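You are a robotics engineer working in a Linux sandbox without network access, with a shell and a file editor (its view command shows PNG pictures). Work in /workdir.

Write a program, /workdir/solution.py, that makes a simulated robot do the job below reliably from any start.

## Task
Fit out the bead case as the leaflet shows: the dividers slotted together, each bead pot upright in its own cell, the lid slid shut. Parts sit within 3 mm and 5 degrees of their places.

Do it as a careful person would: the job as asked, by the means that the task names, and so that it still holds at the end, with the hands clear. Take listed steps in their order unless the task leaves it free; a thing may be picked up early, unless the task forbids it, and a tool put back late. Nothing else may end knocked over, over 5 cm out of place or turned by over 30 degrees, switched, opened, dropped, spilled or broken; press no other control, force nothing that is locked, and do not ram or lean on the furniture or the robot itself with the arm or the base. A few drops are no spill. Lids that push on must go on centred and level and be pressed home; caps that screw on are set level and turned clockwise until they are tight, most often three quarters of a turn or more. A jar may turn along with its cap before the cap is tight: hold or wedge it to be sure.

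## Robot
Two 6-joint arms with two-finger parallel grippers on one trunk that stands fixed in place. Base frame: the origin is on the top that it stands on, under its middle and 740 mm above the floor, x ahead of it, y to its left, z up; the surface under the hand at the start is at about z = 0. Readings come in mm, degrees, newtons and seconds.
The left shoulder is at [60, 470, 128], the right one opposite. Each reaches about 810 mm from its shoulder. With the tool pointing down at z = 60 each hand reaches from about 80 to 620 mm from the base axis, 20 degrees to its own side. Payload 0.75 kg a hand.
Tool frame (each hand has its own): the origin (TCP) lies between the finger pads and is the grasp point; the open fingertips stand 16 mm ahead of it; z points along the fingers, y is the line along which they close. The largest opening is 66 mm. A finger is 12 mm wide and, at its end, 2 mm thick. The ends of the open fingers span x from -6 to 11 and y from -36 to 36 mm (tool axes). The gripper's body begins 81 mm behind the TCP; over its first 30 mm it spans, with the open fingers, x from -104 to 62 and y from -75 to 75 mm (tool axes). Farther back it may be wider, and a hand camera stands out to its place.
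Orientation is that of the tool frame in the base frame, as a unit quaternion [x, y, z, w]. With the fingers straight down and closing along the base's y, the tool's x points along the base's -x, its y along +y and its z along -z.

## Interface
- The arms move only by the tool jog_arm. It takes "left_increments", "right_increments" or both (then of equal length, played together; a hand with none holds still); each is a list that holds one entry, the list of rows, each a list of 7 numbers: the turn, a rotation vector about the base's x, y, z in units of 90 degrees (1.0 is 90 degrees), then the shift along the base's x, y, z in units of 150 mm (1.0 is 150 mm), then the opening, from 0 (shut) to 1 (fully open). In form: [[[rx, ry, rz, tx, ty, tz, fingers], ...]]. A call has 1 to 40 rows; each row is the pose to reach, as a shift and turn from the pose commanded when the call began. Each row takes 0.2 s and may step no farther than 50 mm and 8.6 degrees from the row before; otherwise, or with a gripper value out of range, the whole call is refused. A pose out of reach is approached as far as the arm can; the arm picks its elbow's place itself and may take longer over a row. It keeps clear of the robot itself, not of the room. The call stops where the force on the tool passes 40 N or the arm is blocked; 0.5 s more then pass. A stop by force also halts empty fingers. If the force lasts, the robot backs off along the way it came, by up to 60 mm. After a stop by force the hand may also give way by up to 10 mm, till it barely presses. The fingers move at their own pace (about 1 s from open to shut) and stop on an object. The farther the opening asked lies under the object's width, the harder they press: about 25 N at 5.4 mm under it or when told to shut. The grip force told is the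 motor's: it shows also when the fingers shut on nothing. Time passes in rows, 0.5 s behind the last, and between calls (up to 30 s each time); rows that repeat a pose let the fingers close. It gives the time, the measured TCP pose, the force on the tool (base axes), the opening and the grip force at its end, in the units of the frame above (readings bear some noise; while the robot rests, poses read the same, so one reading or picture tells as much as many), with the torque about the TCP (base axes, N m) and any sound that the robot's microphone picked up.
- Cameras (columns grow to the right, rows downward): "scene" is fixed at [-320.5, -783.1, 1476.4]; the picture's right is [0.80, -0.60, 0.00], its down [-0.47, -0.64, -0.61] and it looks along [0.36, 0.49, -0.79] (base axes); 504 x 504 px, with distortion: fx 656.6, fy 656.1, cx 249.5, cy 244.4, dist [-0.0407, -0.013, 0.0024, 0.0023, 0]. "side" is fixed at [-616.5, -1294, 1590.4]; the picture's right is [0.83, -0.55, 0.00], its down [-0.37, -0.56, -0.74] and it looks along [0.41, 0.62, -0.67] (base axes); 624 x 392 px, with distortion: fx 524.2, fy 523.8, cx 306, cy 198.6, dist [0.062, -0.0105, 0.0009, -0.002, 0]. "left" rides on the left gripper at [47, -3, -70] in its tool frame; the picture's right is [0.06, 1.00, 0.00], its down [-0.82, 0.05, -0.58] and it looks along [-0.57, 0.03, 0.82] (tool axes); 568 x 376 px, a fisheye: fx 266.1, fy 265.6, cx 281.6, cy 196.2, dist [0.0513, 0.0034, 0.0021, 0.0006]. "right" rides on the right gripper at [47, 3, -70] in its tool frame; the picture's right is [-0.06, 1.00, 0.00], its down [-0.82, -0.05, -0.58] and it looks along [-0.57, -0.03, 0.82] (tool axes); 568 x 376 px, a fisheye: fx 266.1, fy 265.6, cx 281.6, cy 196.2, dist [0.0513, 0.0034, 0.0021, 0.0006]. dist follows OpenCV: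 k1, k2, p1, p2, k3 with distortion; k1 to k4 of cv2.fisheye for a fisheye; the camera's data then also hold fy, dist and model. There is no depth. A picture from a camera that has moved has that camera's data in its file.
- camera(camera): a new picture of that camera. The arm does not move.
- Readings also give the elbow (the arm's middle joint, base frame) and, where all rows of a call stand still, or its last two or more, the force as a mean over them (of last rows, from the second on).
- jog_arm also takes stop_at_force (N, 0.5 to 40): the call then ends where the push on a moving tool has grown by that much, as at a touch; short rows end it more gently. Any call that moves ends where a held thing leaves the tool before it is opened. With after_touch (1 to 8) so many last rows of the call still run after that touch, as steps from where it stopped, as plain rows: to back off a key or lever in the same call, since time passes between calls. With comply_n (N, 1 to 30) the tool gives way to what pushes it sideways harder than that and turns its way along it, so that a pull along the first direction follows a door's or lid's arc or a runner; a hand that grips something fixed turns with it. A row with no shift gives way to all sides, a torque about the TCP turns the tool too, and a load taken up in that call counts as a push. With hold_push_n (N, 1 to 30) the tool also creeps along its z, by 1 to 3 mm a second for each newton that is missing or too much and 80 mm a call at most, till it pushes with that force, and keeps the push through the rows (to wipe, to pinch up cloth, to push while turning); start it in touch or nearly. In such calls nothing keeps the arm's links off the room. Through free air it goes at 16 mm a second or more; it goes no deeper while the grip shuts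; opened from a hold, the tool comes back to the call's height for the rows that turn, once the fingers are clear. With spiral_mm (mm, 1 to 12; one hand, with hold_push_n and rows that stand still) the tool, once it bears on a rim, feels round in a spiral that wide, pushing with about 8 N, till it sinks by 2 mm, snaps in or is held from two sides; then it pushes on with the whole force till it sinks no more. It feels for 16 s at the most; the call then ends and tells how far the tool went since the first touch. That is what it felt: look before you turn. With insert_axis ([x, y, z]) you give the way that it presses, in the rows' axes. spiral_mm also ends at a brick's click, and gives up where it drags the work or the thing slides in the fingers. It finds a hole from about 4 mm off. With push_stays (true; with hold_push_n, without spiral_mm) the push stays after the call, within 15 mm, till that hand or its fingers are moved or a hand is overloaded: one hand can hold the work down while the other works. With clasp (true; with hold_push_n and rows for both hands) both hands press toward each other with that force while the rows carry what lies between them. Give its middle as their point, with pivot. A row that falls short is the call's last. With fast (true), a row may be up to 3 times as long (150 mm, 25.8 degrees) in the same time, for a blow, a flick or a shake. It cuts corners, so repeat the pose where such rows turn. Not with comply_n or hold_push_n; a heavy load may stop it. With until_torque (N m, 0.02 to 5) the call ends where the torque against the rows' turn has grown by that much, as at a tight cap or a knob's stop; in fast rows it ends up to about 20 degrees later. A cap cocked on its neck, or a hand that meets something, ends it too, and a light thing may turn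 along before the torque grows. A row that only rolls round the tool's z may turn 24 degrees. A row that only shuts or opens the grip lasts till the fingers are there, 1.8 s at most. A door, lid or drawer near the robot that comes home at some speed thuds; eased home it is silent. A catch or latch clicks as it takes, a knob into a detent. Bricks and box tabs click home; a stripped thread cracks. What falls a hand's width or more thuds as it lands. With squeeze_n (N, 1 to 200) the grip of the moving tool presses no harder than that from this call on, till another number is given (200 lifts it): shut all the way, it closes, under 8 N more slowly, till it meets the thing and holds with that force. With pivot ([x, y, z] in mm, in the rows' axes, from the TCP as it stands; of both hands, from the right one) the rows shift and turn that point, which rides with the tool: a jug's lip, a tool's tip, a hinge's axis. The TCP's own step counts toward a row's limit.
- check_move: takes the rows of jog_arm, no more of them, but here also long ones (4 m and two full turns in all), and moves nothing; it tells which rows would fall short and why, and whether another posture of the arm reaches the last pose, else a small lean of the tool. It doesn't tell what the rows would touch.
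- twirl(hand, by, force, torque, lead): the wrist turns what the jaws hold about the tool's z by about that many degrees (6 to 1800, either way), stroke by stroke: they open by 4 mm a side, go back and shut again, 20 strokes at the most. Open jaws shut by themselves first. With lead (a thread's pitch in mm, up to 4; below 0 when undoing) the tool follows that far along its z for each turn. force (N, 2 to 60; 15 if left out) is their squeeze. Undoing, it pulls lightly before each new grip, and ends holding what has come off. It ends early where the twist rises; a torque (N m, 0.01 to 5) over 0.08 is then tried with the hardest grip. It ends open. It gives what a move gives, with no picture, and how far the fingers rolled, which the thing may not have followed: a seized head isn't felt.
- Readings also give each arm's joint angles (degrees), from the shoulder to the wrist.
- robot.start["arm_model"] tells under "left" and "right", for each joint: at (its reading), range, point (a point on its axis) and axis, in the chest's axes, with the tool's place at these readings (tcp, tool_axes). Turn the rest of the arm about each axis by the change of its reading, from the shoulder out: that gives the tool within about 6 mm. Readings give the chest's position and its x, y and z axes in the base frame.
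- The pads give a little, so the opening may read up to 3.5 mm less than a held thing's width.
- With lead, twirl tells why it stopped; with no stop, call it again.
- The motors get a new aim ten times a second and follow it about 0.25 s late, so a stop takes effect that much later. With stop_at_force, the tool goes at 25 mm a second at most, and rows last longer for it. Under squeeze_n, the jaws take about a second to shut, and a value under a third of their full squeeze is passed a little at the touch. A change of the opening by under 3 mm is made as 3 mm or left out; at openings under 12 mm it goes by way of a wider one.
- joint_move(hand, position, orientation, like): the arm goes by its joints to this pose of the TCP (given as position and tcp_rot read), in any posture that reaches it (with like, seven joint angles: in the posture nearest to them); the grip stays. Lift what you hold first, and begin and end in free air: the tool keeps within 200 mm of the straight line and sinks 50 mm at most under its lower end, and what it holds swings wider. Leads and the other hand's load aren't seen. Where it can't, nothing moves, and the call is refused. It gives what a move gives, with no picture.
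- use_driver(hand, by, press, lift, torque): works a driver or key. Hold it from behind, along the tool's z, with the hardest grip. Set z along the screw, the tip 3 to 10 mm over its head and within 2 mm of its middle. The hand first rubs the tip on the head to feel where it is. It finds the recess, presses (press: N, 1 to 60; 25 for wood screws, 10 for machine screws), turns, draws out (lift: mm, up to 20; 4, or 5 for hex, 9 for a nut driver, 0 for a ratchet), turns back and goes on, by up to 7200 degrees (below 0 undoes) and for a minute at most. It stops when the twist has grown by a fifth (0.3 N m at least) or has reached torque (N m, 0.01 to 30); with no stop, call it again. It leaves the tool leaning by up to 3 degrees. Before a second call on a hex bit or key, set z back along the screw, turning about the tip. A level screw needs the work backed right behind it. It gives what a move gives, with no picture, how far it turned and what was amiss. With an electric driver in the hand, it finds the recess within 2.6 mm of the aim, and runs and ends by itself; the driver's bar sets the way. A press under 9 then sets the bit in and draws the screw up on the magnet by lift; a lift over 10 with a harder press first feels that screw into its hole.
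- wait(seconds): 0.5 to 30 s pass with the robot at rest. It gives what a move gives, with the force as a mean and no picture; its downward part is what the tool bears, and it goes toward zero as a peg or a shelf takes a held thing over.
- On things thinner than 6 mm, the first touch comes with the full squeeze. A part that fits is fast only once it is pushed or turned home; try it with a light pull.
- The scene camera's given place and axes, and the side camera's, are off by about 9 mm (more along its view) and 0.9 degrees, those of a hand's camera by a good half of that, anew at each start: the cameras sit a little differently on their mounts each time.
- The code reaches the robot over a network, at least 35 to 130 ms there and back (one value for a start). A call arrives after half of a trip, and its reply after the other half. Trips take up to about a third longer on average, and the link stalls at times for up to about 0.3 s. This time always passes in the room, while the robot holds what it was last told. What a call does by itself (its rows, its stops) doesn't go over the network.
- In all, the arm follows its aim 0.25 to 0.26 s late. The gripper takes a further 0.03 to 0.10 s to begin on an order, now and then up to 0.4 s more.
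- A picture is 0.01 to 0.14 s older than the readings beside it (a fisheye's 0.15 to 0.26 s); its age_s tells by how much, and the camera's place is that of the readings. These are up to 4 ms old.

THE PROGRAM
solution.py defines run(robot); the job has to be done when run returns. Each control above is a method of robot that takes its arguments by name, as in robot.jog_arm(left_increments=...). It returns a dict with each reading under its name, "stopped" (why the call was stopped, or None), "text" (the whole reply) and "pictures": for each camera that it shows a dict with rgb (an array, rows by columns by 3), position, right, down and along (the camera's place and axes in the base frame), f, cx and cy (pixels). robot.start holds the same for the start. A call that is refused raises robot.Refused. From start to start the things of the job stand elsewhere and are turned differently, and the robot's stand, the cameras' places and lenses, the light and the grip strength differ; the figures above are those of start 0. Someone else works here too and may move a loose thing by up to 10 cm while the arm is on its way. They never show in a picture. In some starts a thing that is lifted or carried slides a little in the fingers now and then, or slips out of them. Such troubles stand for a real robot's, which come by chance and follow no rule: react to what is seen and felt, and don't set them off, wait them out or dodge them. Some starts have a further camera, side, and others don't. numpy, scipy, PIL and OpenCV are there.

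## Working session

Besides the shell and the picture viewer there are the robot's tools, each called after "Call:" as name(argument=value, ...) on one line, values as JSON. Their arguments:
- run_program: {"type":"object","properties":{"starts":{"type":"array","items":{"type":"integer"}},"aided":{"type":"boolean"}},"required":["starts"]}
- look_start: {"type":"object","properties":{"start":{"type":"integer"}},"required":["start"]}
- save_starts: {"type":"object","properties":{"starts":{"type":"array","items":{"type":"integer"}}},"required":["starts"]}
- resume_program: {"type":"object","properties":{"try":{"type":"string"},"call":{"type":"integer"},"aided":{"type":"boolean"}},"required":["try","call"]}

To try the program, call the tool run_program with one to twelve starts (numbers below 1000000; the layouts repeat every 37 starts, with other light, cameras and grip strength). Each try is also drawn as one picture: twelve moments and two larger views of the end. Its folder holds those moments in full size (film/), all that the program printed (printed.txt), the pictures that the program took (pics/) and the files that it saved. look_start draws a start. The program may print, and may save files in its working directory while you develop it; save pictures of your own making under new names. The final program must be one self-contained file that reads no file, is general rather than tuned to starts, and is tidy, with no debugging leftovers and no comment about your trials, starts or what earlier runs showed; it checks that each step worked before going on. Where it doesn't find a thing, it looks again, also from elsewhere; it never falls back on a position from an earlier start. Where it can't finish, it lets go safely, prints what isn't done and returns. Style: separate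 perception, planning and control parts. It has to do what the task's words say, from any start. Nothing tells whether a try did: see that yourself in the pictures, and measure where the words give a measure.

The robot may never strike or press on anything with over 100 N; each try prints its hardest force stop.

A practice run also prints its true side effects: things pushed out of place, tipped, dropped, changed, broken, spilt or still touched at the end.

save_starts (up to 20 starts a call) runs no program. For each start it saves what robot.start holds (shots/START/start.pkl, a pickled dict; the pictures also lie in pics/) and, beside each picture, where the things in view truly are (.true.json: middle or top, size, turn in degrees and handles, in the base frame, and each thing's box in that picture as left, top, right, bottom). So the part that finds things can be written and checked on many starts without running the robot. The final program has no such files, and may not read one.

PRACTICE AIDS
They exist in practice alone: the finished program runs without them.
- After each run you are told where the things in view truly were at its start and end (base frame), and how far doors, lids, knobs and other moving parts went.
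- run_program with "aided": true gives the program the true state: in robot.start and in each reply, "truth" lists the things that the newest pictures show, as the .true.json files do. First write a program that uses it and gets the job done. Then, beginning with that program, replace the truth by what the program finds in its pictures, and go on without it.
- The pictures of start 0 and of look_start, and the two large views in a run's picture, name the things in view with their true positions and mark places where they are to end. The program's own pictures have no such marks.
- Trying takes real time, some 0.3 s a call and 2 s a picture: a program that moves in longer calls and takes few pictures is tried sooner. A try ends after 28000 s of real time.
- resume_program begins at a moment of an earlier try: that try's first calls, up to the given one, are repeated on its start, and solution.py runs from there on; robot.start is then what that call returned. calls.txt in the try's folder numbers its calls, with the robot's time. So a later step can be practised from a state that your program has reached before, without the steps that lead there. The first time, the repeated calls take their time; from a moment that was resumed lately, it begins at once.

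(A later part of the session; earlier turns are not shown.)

```bash
cd /workdir && cat src/00_head.py src/10_geometry.py src/20_arm.py src/30_parts.py
```

```text
"""Fit out the bead case: slot the dividers in, set the nine pots, slide the lid shut.

Parts of this file: geometry, models, perception, planning, control, the job.
Lengths are in mm and angles in degrees. Poses are 4 x 4 matrices in a world frame
that is level with the table and lies close to the robot's base frame.
"""
import copy
import functools
import heapq
import itertools
import math
from dataclasses import dataclass

import cv2
import numpy as np
from scipy.spatial import cKDTree
from scipy.spatial.transform import Rotation
# ======================================================================================
# Geometry
# ======================================================================================


class Trouble(Exception):
    """A step did not go as planned."""


def shift(x=0.0, y=0.0, z=0.0):
    pose = np.eye(4)
    pose[:3, 3] = x, y, z
    return pose


def twist(v):
    """The pose for a rotation vector v[:3] and a shift v[3:]."""
    pose = shift(*v[3:])
    pose[:3, :3] = cv2.Rodrigues(np.radians(np.array(v[:3], float)))[0]
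    return pose


def untwist(pose):
    r = pose[:3, :3]
    sine = np.array([r[2, 1] - r[1, 2], r[0, 2] - r[2, 0], r[1, 0] - r[0, 1]]) / 2
    size, cosine = math.sqrt(sine @ sine), (r.trace() - 1) / 2
    if cosine < -0.9:
        return np.r_[Rotation.from_matrix(r).as_rotvec(degrees=True), pose[:3, 3]]
    scale = math.atan2(size, cosine) / size if size > 1e-9 else 1.0
    return np.concatenate([np.degrees(sine * scale), pose[:3, 3]])


def turn(x=0.0, y=0.0, z=0.0):
    return twist((x, y, z, 0, 0, 0))


def inverse(pose):
    result = np.eye(4)
    result[:3, :3] = pose[:3, :3].T
    result[:3, 3] = -pose[:3, :3].T @ pose[:3, 3]
    return result


def apply(pose, points):
    return np.asarray(points, float) @ pose[:3, :3].T + pose[:3, 3]


def unit(v):
    return v / (np.linalg.norm(v, axis=-1, keepdims=True) + 1e-12)


def between(a, b, share):
    """The pose that lies a share of the straight way from a to b."""
    return a @ twist(untwist(inverse(a) @ b) * share)


def apart(a, b):
    """Distance and angle between two poses."""
    v = untwist(inverse(a) @ b)
    return float(np.linalg.norm(v[3:])), float(np.linalg.norm(v[:3]))


def heading(pose):
    return math.degrees(math.atan2(pose[1, 0], pose[0, 0]))


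def lean(pose):
    """The angle between a pose's z axis and the vertical."""
    return math.degrees(math.acos(np.clip(pose[2, 2], -1, 1)))


def downward(yaw=0.0, pitch=0.0, roll=0.0):
    """A tool that points down; at yaw 0 it closes along y and its camera looks along +x."""
    return turn(z=yaw) @ turn(y=180 + pitch) @ turn(x=roll)
# ======================================================================================
# Models: the arm
# ======================================================================================

JOINTS = [0, 1, 3, 4, 5, 6]
UPPER_ARM = (59.55, 300.0)
FOREARM = 300.0
WRIST_TO_TCP = 199.75
FULL_GAP = 66.0
FOOT_RADIUS, FOOT_HEIGHT = 82.0, 77.0
FINGER_BALLS = np.array([(1, 28, -9, 49), (1, -28, -9, 49), (-3, 37, -65, 67), (-3, -37, -65, 67)], float)


def about_y(angle):
    c, s = math.cos(angle), math.sin(angle)
    return np.array([[c, 0, s], [0, 1, 0], [-s, 0, c]])


def about_z(angle):
    c, s = math.cos(angle), math.sin(angle)
    return np.array([[c, -s, 0], [s, c, 0], [0, 0, 1]])


class Arm:
    """Nominal kinematics of one arm, in the base frame."""

    def __init__(self, side, start):
        self.side, model = side, start["arm_model"][side]
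        self.shoulder = np.add(model["point"][1], start["chest position"])
        self.limits = np.array(model["range"])[JOINTS]
        self.sign = math.copysign(1, model["axis"][0][2])

    def links(self, q):
        """Elbow, wrist, the forearm's rotation and the tool's pose."""
        a = np.radians(q)
        upper = about_z(self.sign * a[0]) @ about_y(a[1])
        fore = upper @ about_y(a[2])
        elbow = self.shoulder + upper @ (UPPER_ARM[0], 0, UPPER_ARM[1])
        wrist = elbow + FOREARM * fore[:, 2]
        tool = np.eye(4)
        tool[:3, :3] = fore @ about_z(self.sign * a[3]) @ about_y(a[4]) @ about_z(self.sign * a[5])
        tool[:3, 3] = wrist + WRIST_TO_TCP * tool[:3, 2]
        return elbow, wrist, fore, tool

    def forward(self, q):
        return self.links(q)[3]

    def joints(self, reply):
        """The joint angles of a reply, refined by its finer reading of the tool's position."""
        q = np.array(reply[self.side + "_joint angles"])[JOINTS]
        here = self.forward(q)[:3, 3]
        slopes = np.array([self.forward(q + d)[:3, 3] - here for d in np.eye(6) * 0.01]).T / 0.01
        return q + slopes.T @ np.linalg.solve(slopes @ slopes.T + 4 * np.eye(3), reply[self.side + "_position"] - here)

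    def solve(self, tool):
        """Joint angles with the elbow up and the wrist unflipped; None if out of reach."""
        x, y, z = tool[:3, 3] - WRIST_TO_TCP * tool[:3, 2] - self.shoulder
        upper, kink = math.hypot(*UPPER_ARM), math.atan2(*UPPER_ARM)
        cosine = (x * x + y * y + z * z - upper ** 2 - FOREARM ** 2) / (2 * upper * FOREARM)
        if abs(cosine) >= 1:
            return None
        bend, swing = math.acos(cosine), math.atan2(y, x)
        lift = (math.atan2(math.hypot(x, y), z) - kink
                - math.atan2(FOREARM * math.sin(bend), upper + FOREARM * cosine))
        m = (about_z(swing) @ about_y(lift + bend + kink)).T @ tool[:3, :3]
        return np.degrees([self.sign * swing, lift, bend + kink,
                           self.sign * math.atan2(m[1, 2], m[0, 2]),
                           math.acos(np.clip(m[2, 2], -1, 1)),
                           self.sign * math.atan2(m[2, 1], -m[2, 0])])

    def foot_room(self, q):
        """About how far the hand is from where the robot would stop it before the arm's own foot."""
        points = apply(self.forward(q), FINGER_BALLS[:, :3]) - (*self.shoulder[:2], FOOT_HEIGHT)
        beyond = np.maximum([np.hypot(*points[:, :2].T) - FOOT_RADIUS, points[:, 2]], 0)
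        return (np.hypot(*beyond) - FINGER_BALLS[:, 3]).min()

    def loads(self, q):
        """Rough moments of the arm's own weight about its joints, in N m."""
        elbow, wrist, fore, tool = self.links(q)
        hand = wrist + 90 * tool[:3, 2]
        out = about_z(math.radians(self.sign * q[0]))[:, 0]
        bend_axis = (fore @ about_z(math.radians(self.sign * q[3])))[:, 1]
        at_wrist = np.array([wrist[1] - hand[1], hand[0] - wrist[0], 0]) * 9
        at_elbow = (9 * (hand - elbow) + 4 * (wrist - elbow)) @ out
        at_shoulder = at_elbow + 21 * (elbow - self.shoulder) @ out
        return np.array([0, at_shoulder, at_elbow, self.sign * at_wrist @ fore[:, 2],
                         at_wrist @ bend_axis, 0]) / 1000
# ======================================================================================
# Models: the parts, each in its own frame with z up
# ======================================================================================

TIP = np.array([2.6, 0.0, 15.7])
HAND_BODY = [(-45, 24, -75, 75, -125, -81), (24, 62, -24, 24, -111, -58), (-108, -45, -28, 28, -150, -100),
             (-28, 28, -42, 42, -215, -125)]


def loop(corners):
    return list(zip(corners, corners[1:] + corners[:1]))


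def frame(x0, x1, y0, y1, z):
    return loop([(x0, y0, z), (x1, y0, z), (x1, y1, z), (x0, y1, z)])


def outline(x0, x1, y0, y1, z0, z1):
    posts = [((x, y, z0), (x, y, z1)) for x in (x0, x1) for y in (y0, y1)]
    return frame(x0, x1, y0, y1, z0) + frame(x0, x1, y0, y1, z1) + posts


def lattice(xs, ys, zs):
    return np.array(list(itertools.product(xs, ys, zs)), float)


def circle(count):
    angles = np.arange(count) * 2 * math.pi / count
    return np.c_[np.cos(angles), np.sin(angles), 0 * angles]


def hidden(points, eye, boxes, skin=0.3):
    """Which points lie behind one of the boxes (x0, x1, y0, y1, z0, z1), seen from eye."""
    if not len(boxes):
        return np.zeros(len(points), bool)
    rays = points - eye
    rays = np.where(np.abs(rays) < 1e-6, 1e-6, rays)[:, None]
    a, b = (boxes[:, 0::2] + skin - eye) / rays, (boxes[:, 1::2] - skin - eye) / rays
    enter, leave = np.minimum(a, b).max(2), np.maximum(a, b).min(2)
    return ((enter < leave) & (leave > 0) & (enter < 0.999)).any(1)


class Solid:
    """Opaque and clear boxes; their corners are rounded about the z axis."""

    def __init__(self, boxes, rounding=0.0, clear=()):
        self.boxes = np.array(boxes, float).reshape(-1, 6)
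        self.solid, self.rounding = np.array([*boxes, *clear], float).reshape(-1, 6), rounding
        low, high = self.solid[:, 0::2].min(0, initial=0), self.solid[:, 1::2].max(0, initial=0)
        self.middle, self.radius = (low + high) / 2, np.linalg.norm(high - low) / 2
        self.slim = bool(high[0] - low[0] < 10)

    def hides(self, points, eye, margin):
        return hidden(points, eye, self.boxes, -margin)


def post(radius, low, high):
    return Solid([(-radius, radius, -radius, radius, low, high)], radius)


class Solids:
    """Placed solids, ready for measuring distances to them."""

    def __init__(self, placed):
        prisms = [(inverse(pose @ shift(*(box[0::2] + box[1::2]) / 2))[:3], (box[1::2] - box[0::2]) / 2, solid.rounding)
                  for pose, solid in placed for box in solid.solid]
        self.frames, self.halves, self.roundings = map(np.array, zip(*prisms))

    def distances(self, points, which=slice(None)):
        frames, roundings = self.frames[which], self.roundings[which, None]
        beyond = np.abs(frames[:, :, :3] @ points.T + frames[:, :, 3:]) - self.halves[which, :, None]
        x, y, z = beyond[:, 0] + roundings, beyond[:, 1] + roundings, beyond[:, 2]
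        flat = np.hypot(np.maximum(x, 0), np.maximum(y, 0)) + np.minimum(np.maximum(x, y), 0) - roundings
        return np.hypot(np.maximum(flat, 0), np.maximum(z, 0)) + np.minimum(np.maximum(flat, z), 0)

    def gap(self, points, most=60.0):
        """The least distance of the points to a solid; below zero inside one."""
        middle = points.mean(0)
        near = self.distances(middle[None])[:, 0] < most + np.linalg.norm(points - middle, axis=1).max()
        return float(self.distances(points, near).min(initial=most))


class Shape(Solid):
    """A solid with straight edges to look for, and points inside and around it."""

    def __init__(self, edges, boxes, inside=(), around=(), step=3.0, clear=()):
        super().__init__(boxes, clear=clear)
        self.inside, self.around = np.reshape(inside, (-1, 3)), np.reshape(around, (-1, 3))
        points, tangents, groups = [], [], []
        for group, (a, b) in enumerate(np.reshape(edges, (-1, 2, 3))):
            count = max(1, round(np.linalg.norm(b - a) / step))
            points += [a + (b - a) * (k + 0.5) / count for k in range(count)]
            tangents += [unit(b - a)] * count
            groups += [group] * count
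        self.points, self.tangents, self.groups = map(np.array, (points, tangents, groups))
        self.skin, self.least = self.points[::4], max(20, len(points) // 16)

    def contour(self, eye):
        seen = ~hidden(self.points, eye, self.boxes)
        return self.points[seen], self.tangents[seen], self.groups[seen]

    @staticmethod
    def painted(points):
        return np.ones(len(points), bool)


class PotShape(Solid):
    """A round pot with a slightly wider cap; the origin is its middle, z points to the cap."""
    HALF, CAP, BODY, NECK = 19.6, 17.45, 16.5, 10.2

    def __init__(self):
        super().__init__([(-18, 18, -18, 18, -20, 20)], 18.0)
        self.inside = lattice((-8, 0, 8), (-8, 0, 8), (0, 10))
        self.around, self.least = 38 * circle(16), 24
        self.skin = np.concatenate([18 * circle(12) + (0, 0, z) for z in (-20, 0, 20)])

    def contour(self, eye):
        out = circle(48)
        along, up = np.cross((0, 0, 1), out), np.array([0.0, 0.0, 1.0])
        points, tangents, groups = [], [], []
        rims = ((self.CAP, self.HALF, eye[2] > self.HALF), (self.CAP, self.NECK, False),
                (self.BODY, -self.HALF, eye[2] < -self.HALF))
        for k, (radius, z, face_shows) in enumerate(rims):
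            seen = (out @ eye > radius) | face_shows
            points += list(out[seen] * radius + up * z)
            tangents += list(along[seen])
            groups += list(4 * k + np.flatnonzero(seen) // 12)
        distance, bearing = math.hypot(*eye[:2]), math.atan2(eye[1], eye[0])
        walls = ((self.CAP, self.NECK, self.HALF), (self.BODY, -self.HALF, self.NECK))
        for k, ((radius, low, high), side) in enumerate(itertools.product(walls, (-1, 1))):
            if distance > 1.5 * radius:
                a = bearing + side * math.acos(radius / distance)
                heights = np.arange(low + 1.5, high, 2.5)
                points += [(radius * math.cos(a), radius * math.sin(a), z) for z in heights]
                tangents += [up] * len(heights)
                groups += [12 + k] * len(heights)
        points, tangents, groups = map(np.array, (points, tangents, groups))
        seen = ~self.pierces(points, eye, self.CAP - 0.2, self.NECK + 0.2, self.HALF - 0.2)
        return points[seen], tangents[seen], groups[seen]

    def painted(self, points):
        """Only the cap has the pot's colour; the body is clear."""
        return points[:, 2] >= self.NECK

    def hides(self, points, eye, margin):
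        return (self.pierces(points, eye, self.CAP + margin, self.NECK - margin, self.HALF + margin)
                | self.pierces(points, eye, self.BODY + margin, -self.HALF - margin, self.NECK))

    @staticmethod
    def pierces(points, eye, radius, low, high):
        rays = points - eye
        rise = np.where(np.abs(rays[:, 2]) < 1e-6, 1e-6, rays[:, 2])
        a, b = (low - eye[2]) / rise, (high - eye[2]) / rise
        enter, leave = np.maximum(np.minimum(a, b), 0), np.minimum(np.maximum(a, b), 0.999)
        nearest = np.clip(-rays[:, :2] @ eye[:2] / ((rays[:, :2] ** 2).sum(1) + 1e-9), enter, leave)
        return (enter < leave) & (np.linalg.norm(eye[:2] + nearest[:, None] * rays[:, :2], axis=1) < radius)


def case_shape(x_out=84.0, y_out=96.0, x_in=76.0, y_in=88.0, top=58.0, sill=48.0, lip=52.8, floor=5.2):
    """The origin is the middle of the underside; the lid enters over the sill at -y."""
    edges = [((x_out, -y_out, top), (x_out, y_out, top)), ((x_out, y_out, top), (-x_out, y_out, top)),
             ((-x_out, y_out, top), (-x_out, -y_out, top)), ((x_in, y_in, top), (-x_in, y_in, top))]
    edges += [((-x_in, y, sill), (x_in, y, sill)) for y in (-y_out, -y_in)]
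    edges += frame(-x_out, x_out, -y_out, y_out, 0) + frame(-x_in, x_in, -y_in, y_in, floor)
    boxes = [(-x_out, x_out, -y_out, y_out, 0, floor), (-x_out, x_out, y_in, y_out, 0, top),
             (-x_out, x_out, -y_out, -y_in, 0, sill)]
    for s in (-1, 1):
        edges += [((s * x_in, 10 - y_out, z), (s * x_in, y_in, z)) for z in (top, lip, sill)]
        edges += [((s * x_out, y, 0), (s * x_out, y, top)) for y in (-y_out, y_out)]
        wall, cheek = sorted((s * x_in, s * x_out)), sorted((s * (x_in + 4), s * x_out))
        boxes += [(*wall, -y_out, y_out, 0, sill), (*cheek, -y_out, y_out, 0, top),
                  (*wall, 3 - y_out, y_out, lip, top)]
    span = np.linspace(-1, 1, 7)
    inside = [*lattice((-80, 80), span * 90, (55,)), *lattice(span * 78, (-92,), (45,)),
              *lattice(span * 78, (92,), (55,)), *lattice((-50, 0, 50), (-60, 0, 60), (6,))]
    return Shape(edges, boxes, inside, step=4.0)


def divider_shape(length, crossing, mouth, thick=2.0, high=14.0, slot=2.4, flare=4.5):
    """A strip along y about its middle, with two slots that open upward (mouth 1) or downward (-1)."""
    half = length / 2

    def pieces(cut, end):
        return [(-end, -crossing - cut), (cut - crossing, crossing - cut), (crossing + cut, end)] if cut else [(-end, end)]

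    edges = [((-thick, y, high), (thick, y, high)) for y in (-half, half)]
    for x in (-thick, thick):
        for z, end in ((high, half), (-high, half - 2)):
            edges += [((x, a, z), (x, b, z)) for a, b in pieces(flare * (z * mouth > 0), end)]
        edges += [((x, y, 2 - high), (x, y, high)) for y in (-half, half)]
        edges += [((x, y + side, 0), (x, y + side, mouth * (high - 3))) for y in (-crossing, crossing) for side in (-slot, slot)]
    boxes = [(-thick, thick, -half, half, *sorted((mouth * 0.7, -mouth * high)))]
    boxes += [(-thick, thick, a, b, -high, high) for a, b in pieces(slot, half)]
    inside = lattice((0,), np.linspace(3 - half, half - 3, 14), (4, 12))
    around = [*lattice((0,), (-half - 12, -half - 6, half + 6, half + 12), (12,)),
              *lattice((-14, 14), (-half / 2, half / 2), (12,))]
    return Shape(edges, boxes, inside, around, step=2.5)


def lid_shape(wide=79.4, long=92.0, thick=3.2, reach=27.0, back=-81.6, front=-68.4, top=22.3):
    """The origin is the middle of the underside; the handle is at the -y end."""
    handle = (-reach, reach, back, front, thick, top)
    inside = lattice(np.linspace(-22, 22, 7), (back + 3, front - 3), (top - 2,))
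    around = [*lattice((-38, -33, 33, 38), (-75,), (top - 2,)), *lattice((-20, 0, 20), (-100, -45), (top - 2,))]
    return Shape(outline(*handle) + frame(-wide, wide, -long, long, thick), [handle], inside, around, 2.5,
                 [(-wide, wide, -long, long, 0, thick)])


def board_shape(wide=160.0, long=400.0, rim=5.0):
    """The origin is the middle of the top."""
    edges = frame(rim - wide, wide - rim, rim - long, long - rim, 0)
    xs, ys = np.linspace(-140, 140, 6), np.linspace(-380, 380, 14)
    inside = [*lattice((-148, 148), ys, (0,)), *lattice(xs, (-388, 388), (0,))]
    around = [*lattice((-170, 170), ys, (0,)), *lattice(xs, (-410, 410), (0,))]
    return Shape(edges, [(rim - wide, wide - rim, rim - long, long - rim, -0.7, 0)], inside, around, step=8.0)


def fingers_shape(gap):
    """The sharp edges of both fingers, in the tool's frame."""
    edges = []
    for s in (-1, 1):
        near, far = (7.6, s * gap / 2, 15.7), (-2.4, s * gap / 2, 15.7)
        edges += [(near, far), (far, (-27.8, s * (gap / 2 + 7.07), -54.0)),
                  ((7.6, s * (gap / 2 + 1.4), 15.7), (13.4, s * (gap / 2 + 15.1), -14.1))]
    return Shape(edges, [], step=1.5)


def hand_solid(gap):
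    """The fingers, the gripper's body and its camera, in the tool's frame."""
    boxes = list(HAND_BODY)
    for s in (-1, 1):
        for low, high, thick, x0, x1 in ((6, 16, 6, -6, 9.5), (-8, 6, 12.5, -11, 12.5),
                                         (-26, -8, 21, -18, 17), (-81, -26, 48, -38, 20)):
            boxes.append((x0, x1, *sorted((s * gap / 2, s * (gap / 2 + thick))), low, high))
    return Solid(boxes)


@functools.cache
def hand_skin(gap):
    """Points on the fingers and points on the gripper's body, in the tool's frame."""
    fingers = []
    for depth in (0, 3, 6, *range(8, 31, 2), 33, 37, 42, 48, 55, 63, 72, 84):
        inner, outer = 0.1 * depth, min(1.4 + 0.46 * depth + 0.6 * max(depth - 42, 0), 46)
        xs = np.linspace(-2.4 - 0.364 * depth, min(7.6 + 0.194 * depth, 20), 4)
        for across, y in ((xs, gap / 2 + outer), (xs[::3], gap / 2 + inner)):
            fingers += list(lattice(across, (-y, y), [TIP[2] - depth]))
    body = [lattice(*(np.linspace(a, b, round((b - a) / 24) + 1) for a, b in np.reshape(box, (3, 2)))) for box in HAND_BODY]
    return np.array(fingers), np.concatenate(body)


def limb(a, b):
    """A pose at a whose z axis points to b."""
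    along = unit(b - a)
    side = unit(np.cross((0.01, 0, 1), along))
    pose = shift(*a)
    pose[:3, :3] = np.c_[side, np.cross(along, side), along]
    return pose
```

```bash
cd /workdir && cat src/55_planner.py
```

```text
# ======================================================================================
# Planning
# ======================================================================================

SAFE_HEIGHT, OVER_POTS = 80.0, 62.0
FOOT_BARRED, FOOT_FREE = 0.0, 35.0
LONG_SLOTS = [shift(x, 0, CASE_FLOOR + DIVIDER_HIGH) for x in (26, -26)]
SHORT_SLOTS = [shift(0, y, CASE_FLOOR + DIVIDER_HIGH) @ turn(z=90) for y in (30, -30)]
CELLS = [shift(x, y, CASE_FLOOR + 20) for x in (52, 0, -52) for y in (60, 0, -60)]
LID_SHUT, LID_AT_MOUTH, MOUTH_MIDDLE = shift(0, -4, 48.0), 184.0, 2.9
GROUND = Solid([(-900, 900, -1200, 1200, -200, -BOARD_TOP), (-160, 160, -400, 400, -BOARD_TOP, 0)])
WALLS = Solid([(375, 600, -1200, 1200, -20, 1200), (-900, 600, 680, 900, -20, 1200)])
LEAFLET = shift(185, 30, -BOARD_TOP) @ turn(y=30), Solid([(0, 150, -177, 177, 0, 380)])
UNEXPLORED = Solid([(-900, 900, -1200, 1200, -200, 105), (530, 900, -1200, 1200, 0, 1200), (-900, 900, 640, 900, 0, 1200)])


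@dataclass
class Grip:
    """The tool's pose on a part, what it costs, and the part's width between the fingers."""
    pose: np.ndarray
    cost: float
    width: float


@dataclass
class Handling:
    """How a kind of part is held: its grips, its symmetries, and the fingers' play around it."""
    grips: list
    spins: list
    approach_plays: tuple
    release_plays: tuple


def pinch(point, yaw=0.0, pitch=0.0, roll=0.0, beyond=0.0):
    """The tool's pose with the middle of its fingertips at a point, or a little beyond it."""
    return shift(*point) @ downward(yaw, pitch, roll) @ shift(z=beyond) @ shift(*-TIP)


BRACE = pinch((0, 101, 44), -90, -22)
POT_HANDLING = Handling(
    [Grip(pinch((0, 0, 13.5), 0, pitch, roll), abs(pitch) / 80 + abs(roll) / 50, 35)
     for pitch in (0, -12, 12, -24, 24) for roll in (0, -5, 5)]
    + [Grip(pinch((0, 0, 13), 0, pitch, beyond=2), 0.4, 35) for pitch in (-45, 45, -55, 55)]
    + [Grip(pinch((0, 0, 0), 0, pitch, beyond=4), 0.2, 35) for pitch in (-90, 90, -75, 75, -105, 105)]
    + [Grip(pinch((0, 0, -11), 0, pitch, beyond=2), 0.4, 35) for pitch in (-130, 130, 180)]
    + [Grip(pinch((0, 0, 0), roll=roll, beyond=beyond), 0.4 - beyond / 20, 39.2) for roll in (-90, 90) for beyond in (2, -6)],
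    [turn(z=yaw) for yaw in range(0, 360, 15)], (23, 15, 8), (11, 6, 3.6))
DIVIDER_HANDLING = Handling(
    [Grip(pinch((0, 0, 1), 90, pitch), abs(pitch) / 80, 4) for pitch in (0, -12, 12, -24, 24, -34, 34)],
    [turn(), turn(z=180)], (20, 12), (11,))
LID_HANDLING = Handling(
    [Grip(pinch((0, -75, 7), yaw, pitch), abs(pitch) / 80, 13.2) for yaw in (0, 180) for pitch in (0, -12, 12)],
    [turn()], (21,), (11,))


def handling(thing):
    return POT_HANDLING if is_pot(thing) else DIVIDER_HANDLING if thing.shape.slim else LID_HANDLING


@dataclass
class Stance:
    """How an arm meets a part that lies at some pose."""
    cost: float
    spin: np.ndarray
    gap: float
    rise: float
    room: float


@dataclass
class Move:
    """One hand takes a part and sets it down at a pose."""
    side: str
    grip: Grip
    take: Stance
    pose: np.ndarray
    leave: Stance


def strain(q):
    """A cost for an arm that is stretched out or whose wrist is nearly straight or much turned."""
    return 0.02 * max(0, 48 - q[2]) + 0.02 * max(0, 30 - q[4]) + 0.002 * abs(q[3]) + 0.0005 * abs(q[5])


class Planner:
    """Chooses grips, places to look from and ways that keep clear of everything known."""

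    def __init__(self, world, permits):
        self.world, self.permits, self.random = world, permits, np.random.default_rng(1)
        self.explored, self.stands, self.failures, self.spare = False, {}, [], 7.0

    def fixtures(self):
        placed = [(shift(), post(60, 0, 1200))]
        for wrist in self.world.wrists.values():
            foot = shift(*wrist.arm.shoulder[:2])
            placed += [(foot, post(108, 0, 20)), (foot, post(68, 0, 165))]
        if not self.explored:
            return placed + [(shift(), UNEXPLORED)]
        board = self.world.board.pose()
        return placed + list(self.stands.values()) + [(board, WALLS), (board @ LEAFLET[0], LEAFLET[1])]

    def note_stand(self, thing):
        """A part that is ready to hand rests on low holders; they stay in the way."""
        low, high = thing.shape.skin.min(0), thing.shape.skin.max(0)
        top = BOARD_TOP + LID_REST - thing.pose()[2, 3]
        self.stands[thing] = thing.pose(), Solid([(low[0] - 9, high[0] + 9, low[1], high[1], top - 20, top)])

    def obstacles(self, *without, extra=()):
        ground = [(self.world.board.pose(), GROUND)] if self.explored else []
        return Solids(self.fixtures() + ground + self.world.placed(*without) + list(extra))

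    def airspace(self, side, *without, other_at=()):
        """What an arm on its way must avoid, also wherever a pot may have been put meanwhile."""
        other = self.world.wrists[self.world.other(side)]
        arms = [(pose, Solid(solid.solid + (-20, 20) * 3, solid.rounding and solid.rounding + 20))
                for q in (other.q, *other_at) for pose, solid in other.solids(q, other.gap)]
        return self.obstacles(*without, extra=[*arms, (shift(), Solid([(-900, 900, -1200, 1200, -200, OVER_POTS)]))])

    def comfortable(self, side, q, foot_room=FOOT_FREE):
        """Whether each joint has some range to spare, with the elbow bent and the wrist unflipped."""
        arm = self.world.wrists[side].arm
        within = (arm.limits[:, 0] + 6 < q).all() and (q < arm.limits[:, 1] - 6).all()
        return within and q[2] > 27 and abs(q[3]) < 110 and q[4] > 15 and (q[2] < 100 or arm.foot_room(q) > foot_room)

    def reach(self, side, tool, foot_room=FOOT_FREE):
        q = self.world.wrists[side].readings(tool)
        return q if q is not None and self.comfortable(side, q, foot_room) else None

    def allowed(self, side, tool, rise, gap):
        """Whether the robot lets a hand go down to a pose near its own foot, with a little to spare."""
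        wrist = self.world.wrists[side]
        nearer = shift(*self.spare * unit((wrist.arm.shoulder - tool[:3, 3]) * (1, 1, 0))) @ tool
        postures = [wrist.readings(shift(z=height) @ nearer) for height in (rise + 100, rise, rise / 2, 0)]
        return all(q is not None for q in postures) and self.permits(side, postures, gap)

    def clearance(self, side, q, gap, solids, load=None):
        """How far an arm, its hand and the points of its load keep from the solids."""
        wrist = self.world.wrists[side]
        base, (elbow, joint, _, tool) = wrist.links(q)
        fingers, body = hand_skin(round(gap))
        tool = base @ tool
        limbs = solids.distances(apply(base, np.linspace(elbow, joint, 5))).min(0) - (65, 35, 35, 35, 40)
        room = min(solids.gap(apply(tool, fingers)), solids.gap(apply(tool, body)) - 5, limbs.min())
        return room if load is None else min(room, solids.gap(apply(tool, load)))

    def lifted(self, side, q, height):
        """A posture above another: straight above, or else swung up about the shoulder."""
        tool = self.world.wrists[side].pose(q=q)
        straight = self.reach(side, shift(z=height) @ tool, FOOT_BARRED)
        return straight if straight is not None else q - (0, math.degrees(height / 550), 0, 0, 0, 0)

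    def rest(self, side):
        """A posture in which an arm is out of the way."""
        arm = self.world.wrists[side].arm
        return arm.solve(shift(*arm.shoulder[:2] * (1, 0.92) + (270, 0), 280) @ downward())

    def line(self, side, a, b, step):
        """Postures on the straight way between two others, about a step apart at the tool."""
        arm = self.world.wrists[side].arm
        tools = np.array([arm.forward(q)[:3, 3] for q in np.linspace(a, b, 5)])
        count = math.ceil(max(np.linalg.norm(np.diff(tools, axis=0), axis=1).sum(), 4.5 * np.abs(b - a).max(), 1) / step)
        return np.linspace(a, b, count + 1)[1:]

    def path(self, side, goal, gap, thing=None):
        """Corners of a free way from an arm's posture to another."""
        wrist = self.world.wrists[side]
        solids = self.airspace(side, thing)
        load = thing and apply(inverse(wrist.pose()) @ thing.pose(), thing.shape.skin)

        def room(q):
            return min(self.clearance(side, q, gap, solids, load), wrist.arm.foot_room(q) - FOOT_FREE + 10)

        ends = [(wrist.arm.forward(q), room(q) - 3) for q in (wrist.q, goal)]

        @functools.cache
        def leeway(a, b):
            """The least clearance on a leg; near either end, only what is less than there counts."""
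            least = math.inf
            for q in self.line(side, np.array(a), np.array(b), 18):
                tool, here = wrist.arm.forward(q), room(q)
                if here < min(at_end + 0.15 * apart(tool, end)[0] for end, at_end in ends):
                    least = min(least, here)
                    if least < 8:
                        break
            return least

        ups, downs = ([tuple(self.lifted(side, q, h) if h else q) for h in (0, 35, 80, 150)] for q in (wrist.q, goal))
        middles = [(), (self.lifted(side, (wrist.q + goal) / 2, 120),), (self.rest(side),)]
        ways = sorted(itertools.product(range(3), range(4), range(4)), key=lambda way: 3 * way[0] + way[1] + way[2])
        for _ in range(40):
            near = (wrist.q, goal)[self.random.integers(2)]
            q = near + (self.rest(side) - near) * self.random.uniform(0, 0.6) + self.random.normal(0, 10, 6)
            if self.comfortable(side, q):
                ways += [(len(middles), k, k) for k in (0, 2)]
                middles.append((q,))
        for margin, (middle, i, j) in itertools.product((20, 8), ways):
            corners = list(dict.fromkeys([ups[0], ups[i], *map(tuple, middles[middle]), downs[j], downs[0]]))
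            if all(leeway(a, b) >= margin for a, b in zip(corners, corners[1:])):
                return np.array(corners)
        raise Trouble(f"the {side} arm has no free way")

    def stance(self, side, thing, pose, grip, plays, solids):
        """The easiest way to have a part at a pose in a grip; None if there is none."""
        rise = max(SAFE_HEIGHT - apply(pose, thing.shape.skin)[:, 2].min(), 25)
        arm, gaps, options, best = self.world.wrists[side].arm, np.add(plays, grip.width), [], None
        for spin in handling(thing).spins:
            tool = pose @ spin @ grip.pose
            aslant = abs(tool[2, 1]) > 0.2 or tool[2, 2] > -0.55
            if not aslant and (high := self.reach(side, shift(z=rise) @ tool, FOOT_BARRED)) is not None:
                if (low := self.reach(side, tool, FOOT_BARRED)) is not None:
                    cramped = max(0, FOOT_FREE - min(arm.foot_room(low), arm.foot_room(high)))
                    failed = sum(side == hand and np.less(apart(tool, tried), (15, 8)).all() for hand, tried in self.failures)
                    options.append((strain(low) + 0.3 * strain(high) + 0.015 * cramped + 0.3 * failed, cramped, spin, low, high))
        for effort, cramped, spin, low, high in sorted(options, key=lambda option: option[0]):
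            if best and effort >= best.cost:
                break
            headroom = self.clearance(side, high, gaps[0], solids)
            effort += 0.03 * max(0, 25 - headroom)
            for rank, gap in enumerate(gaps if headroom > 6 else ()):
                if best is None or effort + 0.15 * rank < best.cost:
                    room = self.clearance(side, low, gap, solids)
                    cost = effort + 0.15 * rank + 0.04 * max(0, 8 - room) + 0.25 * max(0, 2 - room)
                    if room > -2.5 and (best is None or cost < best.cost):
                        if not cramped or self.allowed(side, pose @ spin @ grip.pose, rise, gap):
                            best = Stance(cost, spin, gap, rise, room)
        return best

    def route(self, thing, target, waystations):
        """The first move of the cheapest series that brings a part to a target, if need be by waystations."""
        kind, solids, wrists = handling(thing), self.obstacles(thing), self.world.wrists
        poses = [thing.pose(), target, *waystations]
        holds = list(itertools.product(SIDES, kind.grips))
        free_holds = range(len(holds))
        holds += [(side, Grip(inverse(poses[0]) @ wrist.pose(), 0, wrist.gap + 0.5))
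                  for side, wrist in wrists.items() if thing.carrier is wrist]

        @functools.cache
        def stance(place, hold, taking):
            if place == 0 and len(holds) > len(free_holds):
                return Stance(0, turn(), 0, 0, 0) if hold not in free_holds else None
            side, grip = holds[hold]
            return self.stance(side, thing, poses[place], grip, kind.approach_plays if taking else kind.release_plays, solids)

        def moves(a, b):
            for hold in range(len(holds)) if a == 0 else free_holds:
                if (take := stance(a, hold, True)) and (leave := stance(b, hold, False)):
                    side, grip = holds[hold]
                    yield 1 + grip.cost + take.cost + leave.cost, Move(side, grip, take, poses[b], leave)

        last = 1 + min((holds[k][1].cost + end.cost for k in free_holds if (end := stance(1, k, False))), default=math.inf)
        ticket, done = itertools.count(), set()
        queue = [(0, next(ticket), 0, None, 0, None)]
        while queue and last < math.inf:
            _, _, spent, origin, place, first = heapq.heappop(queue)
            if origin is not None and place not in done:
                cost, move = min(moves(origin, place), key=lambda option: option[0], default=(0, None))
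                if move:
                    guess = spent + cost + last * (place != 1)
                    heapq.heappush(queue, (guess, next(ticket), spent + cost, None, place, first or move))
            elif place == 1 and origin is None:
                return first
            elif place not in done:
                done.add(place)
                for onward in range(1, len(poses)):
                    guess = spent + (1.8 + last if onward != 1 else 0)
                    heapq.heappush(queue, (guess, next(ticket), spent, place, onward, first))
        self.spare /= 2
        raise Trouble(f"no hand can bring the {thing.name} to its place")

    def free_places(self, thing):
        """Free places on the board or the table: some roomy, some that both arms reach."""
        board, case = self.world.board.pose(), self.world.case.pose()
        local = lattice(np.arange(-225, 140, 15.0), np.arange(-240, 380, 15.0), [25])
        points = apply(board, local[np.abs(np.abs(local[:, 0]) - 160) > 24])
        points = points[(np.abs(apply(inverse(case), points)[:, :2]) > (84, 96)).any(1)]
        low = [(pose, Solid(solid.solid + (0, 0, 0, 0, 0, 30), solid.rounding)) for pose, solid in self.fixtures()]
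        room = Solids(low + self.world.placed(thing)).distances(points).min(0)
        spans = np.array([np.linalg.norm((points - wrist.arm.shoulder)[:, :2], axis=1) for wrist in self.world.wrists.values()])
        spots = []
        for merit, count in ((np.minimum(room, 90) - 0.15 * np.abs(spans.min(0) - 400), 5),
                             (np.minimum(room, 45) - 0.4 * np.maximum(spans.max(0), 500), 4)):
            merit[room < 28] = -math.inf
            for _ in range(count):
                if merit.max() > -math.inf:
                    spots.append(points[np.argmax(merit)])
                    merit[np.linalg.norm(points - spots[-1], axis=1) < 55] = -math.inf
        return [shift(*spot[:2], self.world.ground(spot)) for spot in spots]

    def pot_waystations(self, pot):
        """Poses in which a pot may be stood or laid."""
        places = self.free_places(pot)
        stations = [place @ shift(z=20) for place in places]
        if lean(pot.pose()) > 30:
            stations += [place @ shift(z=17.8) @ turn(z=yaw) @ turn(y=90) for place in places[:3] for yaw in range(0, 360, 60)]
        return stations

    def vantages(self, blank, target, merit, distances, slant=28, aside=0.0, other_at=(), count=30):
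        """Postures from which a camera, as in the view blank, looks at a target; the best first."""
        side, options = blank.side, []
        solids = self.airspace(side, other_at=other_at)
        for _ in range(100 * count):
            attitude = downward(*self.random.uniform((-180, -slant, -slant), (180, slant, slant)))
            ray = unit(np.r_[self.random.uniform((-0.5, -aside), (-0.15, aside)), 1])
            eye = target - apply(attitude, ray) * self.random.uniform(*distances)
            q = self.reach(side, shift(*eye - apply(attitude, blank.wrist.mount_guess[:3, 3])) @ attitude)
            if q is not None and strain(q) < 0.5 and self.clearance(side, q, FULL_GAP, solids) > 25:
                view = copy.copy(blank)
                view.q, view.other_q, view.other_gap = q, blank.other.q, blank.other.gap
                options.append((merit(view), q))
                if len(options) == count:
                    break
        return [q for _, q in sorted(options, key=lambda option: -option[0])]
```

```bash
cd /workdir && cat src/80_job.py
```

```text
# ======================================================================================
# The job: fitting out the case
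# ======================================================================================

ATTEMPTS = 10
DIVIDER_STAGES = (57, 48, 39, 31, 21, 10, -1)
FIRST_BAR, LAST_BAR, SEATED_DEGREES = 1.8, 2.7, 3.5


class Job:
    def __init__(self, robot):
        self.world = world = World({side: Arm(side, robot.start) for side in SIDES})
        self.planner = Planner(world, lambda side, *way: self.hands[side].drive.permits(*way))
        link = Link(robot, world)
        self.hands = {side: Hand(link, self.planner, side) for side in SIDES}
        self.scout = Scout(world, self.planner, self.hands)
        self.steps = dict([*zip(world.long, LONG_SLOTS), *zip(world.short, SHORT_SLOTS), *zip(world.pots, CELLS),
                           (world.lid, LID_SHUT)])
        self.bars = dict.fromkeys(self.steps, FIRST_BAR)

    def prepare(self):
        self.scout.survey()
        for thing in (*self.world.long, *self.world.short, self.world.lid):
            self.planner.note_stand(thing)

    def offset(self, thing, place):
        """How far a part is from a place in the case, in mm and degrees."""
        relation = inverse(self.world.case.pose() @ place) @ thing.pose()
        relation[2, 3] = max(relation[2, 3], 0)
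        if thing.shape.slim and abs(relation[1, 3]) < 5:
            relation[1, 3] = 0
        angle = lean(relation) if is_pot(thing) else min(apart(spin, relation)[1] for spin in handling(thing).spins)
        return np.linalg.norm(relation[:3, 3]), angle

    def seated(self, thing):
        """Whether a part sits in its place."""
        if thing.carrier is not self.world.case:
            return False
        distance, angle = self.offset(thing, self.steps[thing])
        return distance < self.bars[thing] and angle < SEATED_DEGREES

    def plan(self, thing):
        case = self.world.case.pose()
        if is_pot(thing):
            waystations = self.planner.pot_waystations(thing)
        else:
            kin = next(group for group in (self.world.long, self.world.short, [thing]) if thing in group)
            waystations = [case @ self.steps[other] for other in kin if other is not thing and not self.seated(other)]
            waystations += [self.planner.stands[thing][0]] * (thing.shape.slim and thing.carrier is not None)
        return self.planner.route(thing, case @ self.steps[thing], waystations)

    def fit(self, thing):
        """Brings a part to its place, by as many moves and new tries as it takes."""
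        upset = False
        for _ in range(ATTEMPTS):
            if self.seated(thing):
                break
            try:
                if upset:
                    self.withdraw()
                    if not (self.lid_engaged() and isinstance(thing.carrier, Wrist)):
                        self.scout.take_stock(self.world.pots if is_pot(thing) else [thing])
                upset = False
                if not self.seated(thing):
                    self.move(thing)
            except Trouble as trouble:
                print(f"Trying the {thing.name} again:", trouble)
                upset = True
        self.bars[thing] = LAST_BAR
        if not self.seated(thing):
            raise Trouble(f"the {thing.name} cannot be brought to its place")

    def move(self, thing):
        """Brings a part to its place or one move nearer to it."""
        held = isinstance(thing.carrier, Wrist)
        if thing.carrier is self.world.case:
            self.bars[thing] = min(self.bars[thing] + 0.2, LAST_BAR)
        if not held:
            self.scout.search()
            if is_pot(thing) and 30 < lean(thing.pose()) < 150:
                self.scout.examine_lying(thing)
        move = self.plan(thing)
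        hand = self.scout.alone(move.side)
        if not held:
            self.pick(hand, thing, move)
        if thing is self.world.lid:
            self.slide_in(hand, thing, move)
        else:
            self.set_down(hand, thing, move)

    def withdraw(self):
        """Brings low hands straight up; empty fingers open a little first."""
        for hand in self.hands.values():
            load = hand.load
            points = apply(load.pose(), load.shape.skin) if load else apply(hand.wrist.pose(), TIP[None])
            if not load and hand.drive.opening == 0:
                hand.drive.set_fingers(max(hand.wrist.gap + 6, 14))
            if points[:, 2].min() < SAFE_HEIGHT - 4 and not (load is self.world.lid and self.lid_engaged()):
                hand.lift(SAFE_HEIGHT + 5 - points[:, 2].min())

    def pick(self, hand, thing, move):
        grip, planned = move.take.spin @ move.grip.pose, thing.pose()
        self.planner.failures.append((hand.side, planned @ grip))
        above_top = apply(planned, thing.shape.skin)[:, 2].max() - apply(planned @ grip, TIP)[2] + 9
        hand.travel_to(shift(z=move.take.rise) @ planned @ grip, move.take.gap)
        for height in (above_top, 0):
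            view = self.scout.look(hand)
            if thing.carrier is self.world.case:
                self.scout.confirm([view], self.world.case)
            if not self.scout.confirm([view], thing) and (is_pot(thing) or thing.carrier is None):
                thing.lose()
            if any(part.local is None for part in self.world.parts) or apart(planned, thing.pose())[0] > 8:
                raise Trouble("something has been moved")
            hand.slide(shift(z=height) @ thing.pose() @ grip)
            hand.settle(shift(z=height) @ thing.pose() @ grip, 1.2, 1.5 if height == 0 else 3)
        hand.grasp(thing, move.take.spin, move.grip)
        if not (thing is self.world.lid and self.lid_engaged()):
            hand.lift(move.take.rise)
        self.planner.failures.pop()

    def measure(self, thing, *hands):
        """Sees how a held part sits in the fingers and where the case is; gives the views."""
        views, case = [self.scout.look(hand) for hand in hands], self.world.case
        if self.scout.confirm(views, case) is False and (not is_pot(thing) or apart(thing.pose(), case.pose())[0] < 130):
            raise Trouble("the case does not show where it was")
        if not self.scout.confirm(views, thing):
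            raise Trouble(f"the {thing.name} does not show where it should be")
        return views

    def set_down(self, hand, thing, move):
        world, helper = self.world, self.hands[self.world.other(hand.side)]
        inside = world.ground(move.pose[:3, 3]) > BOARD_TOP
        support = world.case if inside else world.board
        place = inverse(support.pose()) @ move.pose

        def goal(height):
            return shift(z=height) @ support.pose() @ place @ move.leave.spin @ hand.grip()

        hand.travel_to(goal(move.leave.rise))
        eyes = [hand]
        if not is_pot(thing) and self.scout.watch(helper.side, [thing, world.case], other_at=[hand.wrist.readings(goal(0))]):
            eyes = [helper, hand]
        views = self.measure(thing, *eyes)
        if not is_pot(thing):
            world.align(views, thing)
        if np.greater(apart(move.grip.pose, hand.grip()), (4, 5)).any():
            raise Trouble(f"the {thing.name} sits otherwise in the fingers than planned")
        if is_pot(thing):
            self.lower_pot(hand, goal)
            pose = shift(*(thing.pose() - support.pose() @ place)[:2, 3]) @ support.pose() @ place
            doubt = lying_doubt(2, 2) if lean(pose) > 30 else level_doubt(1.5, 0.1, 0.25)
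        else:
            self.lower_divider(hand, goal, eyes)
            pose, doubt = thing.pose(), free_doubt(1, 1)
        hand.drive.set_fingers(move.leave.gap)
        thing.put(pose, doubt, support if inside else None)
        hand.lift(move.leave.rise)
        self.measure(thing, *eyes)

    def lower_pot(self, hand, goal):
        """Measures a pot for the last time above the dividers, which hide it farther down."""
        hand.slide(goal(30), 5.0)
        self.measure(hand.load, hand)
        hand.settle(goal(30), 0.8, 2.5, 3)
        hand.slide(goal(5), 5.0)
        hand.settle(goal(5), 0.8, 2.5, 4)
        hand.slide(goal(-1), 5.0, touching=True)
        hand.settle(goal(-1), 1.0, 2.0, 3)

    def lower_divider(self, hand, goal, eyes):
        """Goes down by stages; a divider that catches and tips in the fingers is levelled a stage higher."""
        stage = 0
        for _ in range(3 * len(DIVIDER_STAGES)):
            height, grip = DIVIDER_STAGES[stage], hand.grip()
            hand.slide(goal(height), 5.0, touching=height < 25)
            self.measure(hand.load, *eyes)
            if apart(grip, hand.grip())[1] > 1.8:
                stage = max(stage - 1, 0)
                continue
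            hand.settle(goal(height), 0.8 if height > 25 else 1.2, 2.0, 4)
            stage += 1
            if stage == len(DIVIDER_STAGES):
                return
        hand.slide(goal(DIVIDER_STAGES[stage]), 5.0, touching=True)
        raise Trouble(f"the {hand.load.name} keeps catching on something")

    def lid_out(self):
        """How far the lid is from being shut, along its grooves."""
        return -(inverse(self.world.case.pose() @ LID_SHUT) @ self.world.lid.pose())[1, 3]

    def lid_engaged(self):
        lid = self.world.lid
        return lid.local is not None and self.lid_out() < LID_AT_MOUTH - 2 and self.offset(lid, shift(y=-self.lid_out()) @ LID_SHUT)[0] < 5

    def lid_goal(self, hand, out, height):
        return self.world.case.pose() @ shift(0, -out, height) @ LID_SHUT @ hand.grip()

    def brace(self, helper):
        """Sets the fingertips behind the case, which would otherwise slide away before the lid."""
        case = self.world.case
        helper.travel_to(case.pose() @ shift(0, 12, 45) @ BRACE)
        for away in (shift(0, 7, 18), shift(0, 2, 0)):
            self.scout.confirm([self.scout.look(helper)], case)
            helper.slide(case.pose() @ away @ BRACE)
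        helper.settle(case.pose() @ BRACE, 1.0, 3.0)

    def slide_in(self, hand, lid, move):
        world, helper = self.world, self.hands[self.world.other(hand.side)]
        goal = functools.partial(self.lid_goal, hand)
        if not self.lid_engaged():
            hand.travel_to(goal(LID_AT_MOUTH + 14, 25))
            self.scout.watch(helper.side, [lid, world.case], other_at=[hand.wrist.readings(goal(LID_AT_MOUTH, 0))])
            for out in (LID_AT_MOUTH + 9, LID_AT_MOUTH + 5):
                self.measure(lid, helper, hand)
                hand.slide(goal(out, MOUTH_MIDDLE))
                hand.settle(goal(out, MOUTH_MIDDLE), 1.2, 1.5)
            self.measure(lid, helper, hand)
        self.brace(helper)
        try:
            if not self.lid_engaged():
                self.enter(hand, helper)
            self.push_home(hand, helper)
            hand.slide(hand.wrist.pose(), touching=True)
            pose = lid.pose()
            hand.drive.set_fingers(move.leave.gap)
            lid.put(pose, free_doubt(1, 0.5), world.case)
            hand.lift(45)
        finally:
            helper.slide(shift(0, 10, 45) @ helper.wrist.pose(), touching=True)
        self.measure(lid, helper, hand)

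    def enter(self, hand, helper):
        """Leads the lid's nose over the sill and under the lips of the grooves."""
        goal = functools.partial(self.lid_goal, hand)
        for _ in range(4):
            self.measure(self.world.lid, helper, hand)
            hand.settle(goal(LID_AT_MOUTH + 2.5, MOUTH_MIDDLE), 1.0, 1.0, 8)
            for out, height in ((LID_AT_MOUTH - 4, MOUTH_MIDDLE), (LID_AT_MOUTH - 14, 1.2)):
                hand.slide(goal(out, height), 2.0, touching=True)
                self.measure(self.world.lid, helper, hand)
            if self.lid_out() < LID_AT_MOUTH - 6:
                return
            hand.slide(goal(LID_AT_MOUTH + 6, MOUTH_MIDDLE), touching=True)
        raise Trouble("the lid does not enter its grooves")

    def push_home(self, hand, helper):
        """Pushes the lid on in stages, and a little harder where it lags."""
        beyond = 4.0
        while (out := self.lid_out()) > 0.8 and beyond < 18:
            aim = max(out - 45, 0)
            hand.slide(self.lid_goal(hand, aim - beyond, 0.8), 5.0, touching=True)
            self.measure(self.world.lid, helper, hand)
            beyond += 4 * (out - self.lid_out() < 5)

    def let_go(self, hand):
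        """Lays a held part down at a free place; a lid in its grooves stays there."""
        load, tool, solids = hand.load, hand.wrist.pose(), self.planner.obstacles(hand.load)
        points = apply(load.pose(), load.shape.skin)
        foot = (*points[:, :2].mean(0), points[:, 2].min() - 1)
        places = [] if load is self.world.lid and self.lid_engaged() else self.planner.free_places(load)
        poses = [shift(*place[:3, 3] - foot) @ tool for place in places]
        rooms = [(self.planner.clearance(hand.side, q, hand.wrist.gap, solids, apply(inverse(tool), points)), k)
                 for k, pose in enumerate(poses) if (q := self.planner.reach(hand.side, pose)) is not None]
        if rooms:
            hand.travel_to(shift(z=SAFE_HEIGHT) @ poses[max(rooms)[1]])
            hand.slide(poses[max(rooms)[1]], touching=True)
        hand.drive.set_fingers(hand.wrist.gap + 10)
        load.put(load.pose(), free_doubt(2, 2))

    def clear_away(self):
        """Leaves both hands empty and out of the way, as far as that can be done."""
        steps = [self.withdraw, *(functools.partial(self.let_go, hand) for hand in self.hands.values() if hand.load),
                 self.withdraw, *(hand.park for hand in self.hands.values())]
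        for step in steps:
            try:
                step()
            except Trouble as trouble:
                print("While clearing away:", trouble)

    def run(self):
        world = self.world
        try:
            self.prepare()
            for group in (world.long + world.short, world.pots, [world.lid]):
                for _ in range(3):
                    if not all(map(self.seated, group)):
                        for thing in group:
                            self.fit(thing)
                        self.scout.take_stock(group)
        except Exception as trouble:
            print("Giving up:", trouble)
        self.clear_away()
        undone = [thing.name for thing in self.steps if not self.seated(thing)]
        print("Not done: " + ", ".join(undone) if undone else "Done.")


def run(robot):
    Job(robot).run()
```

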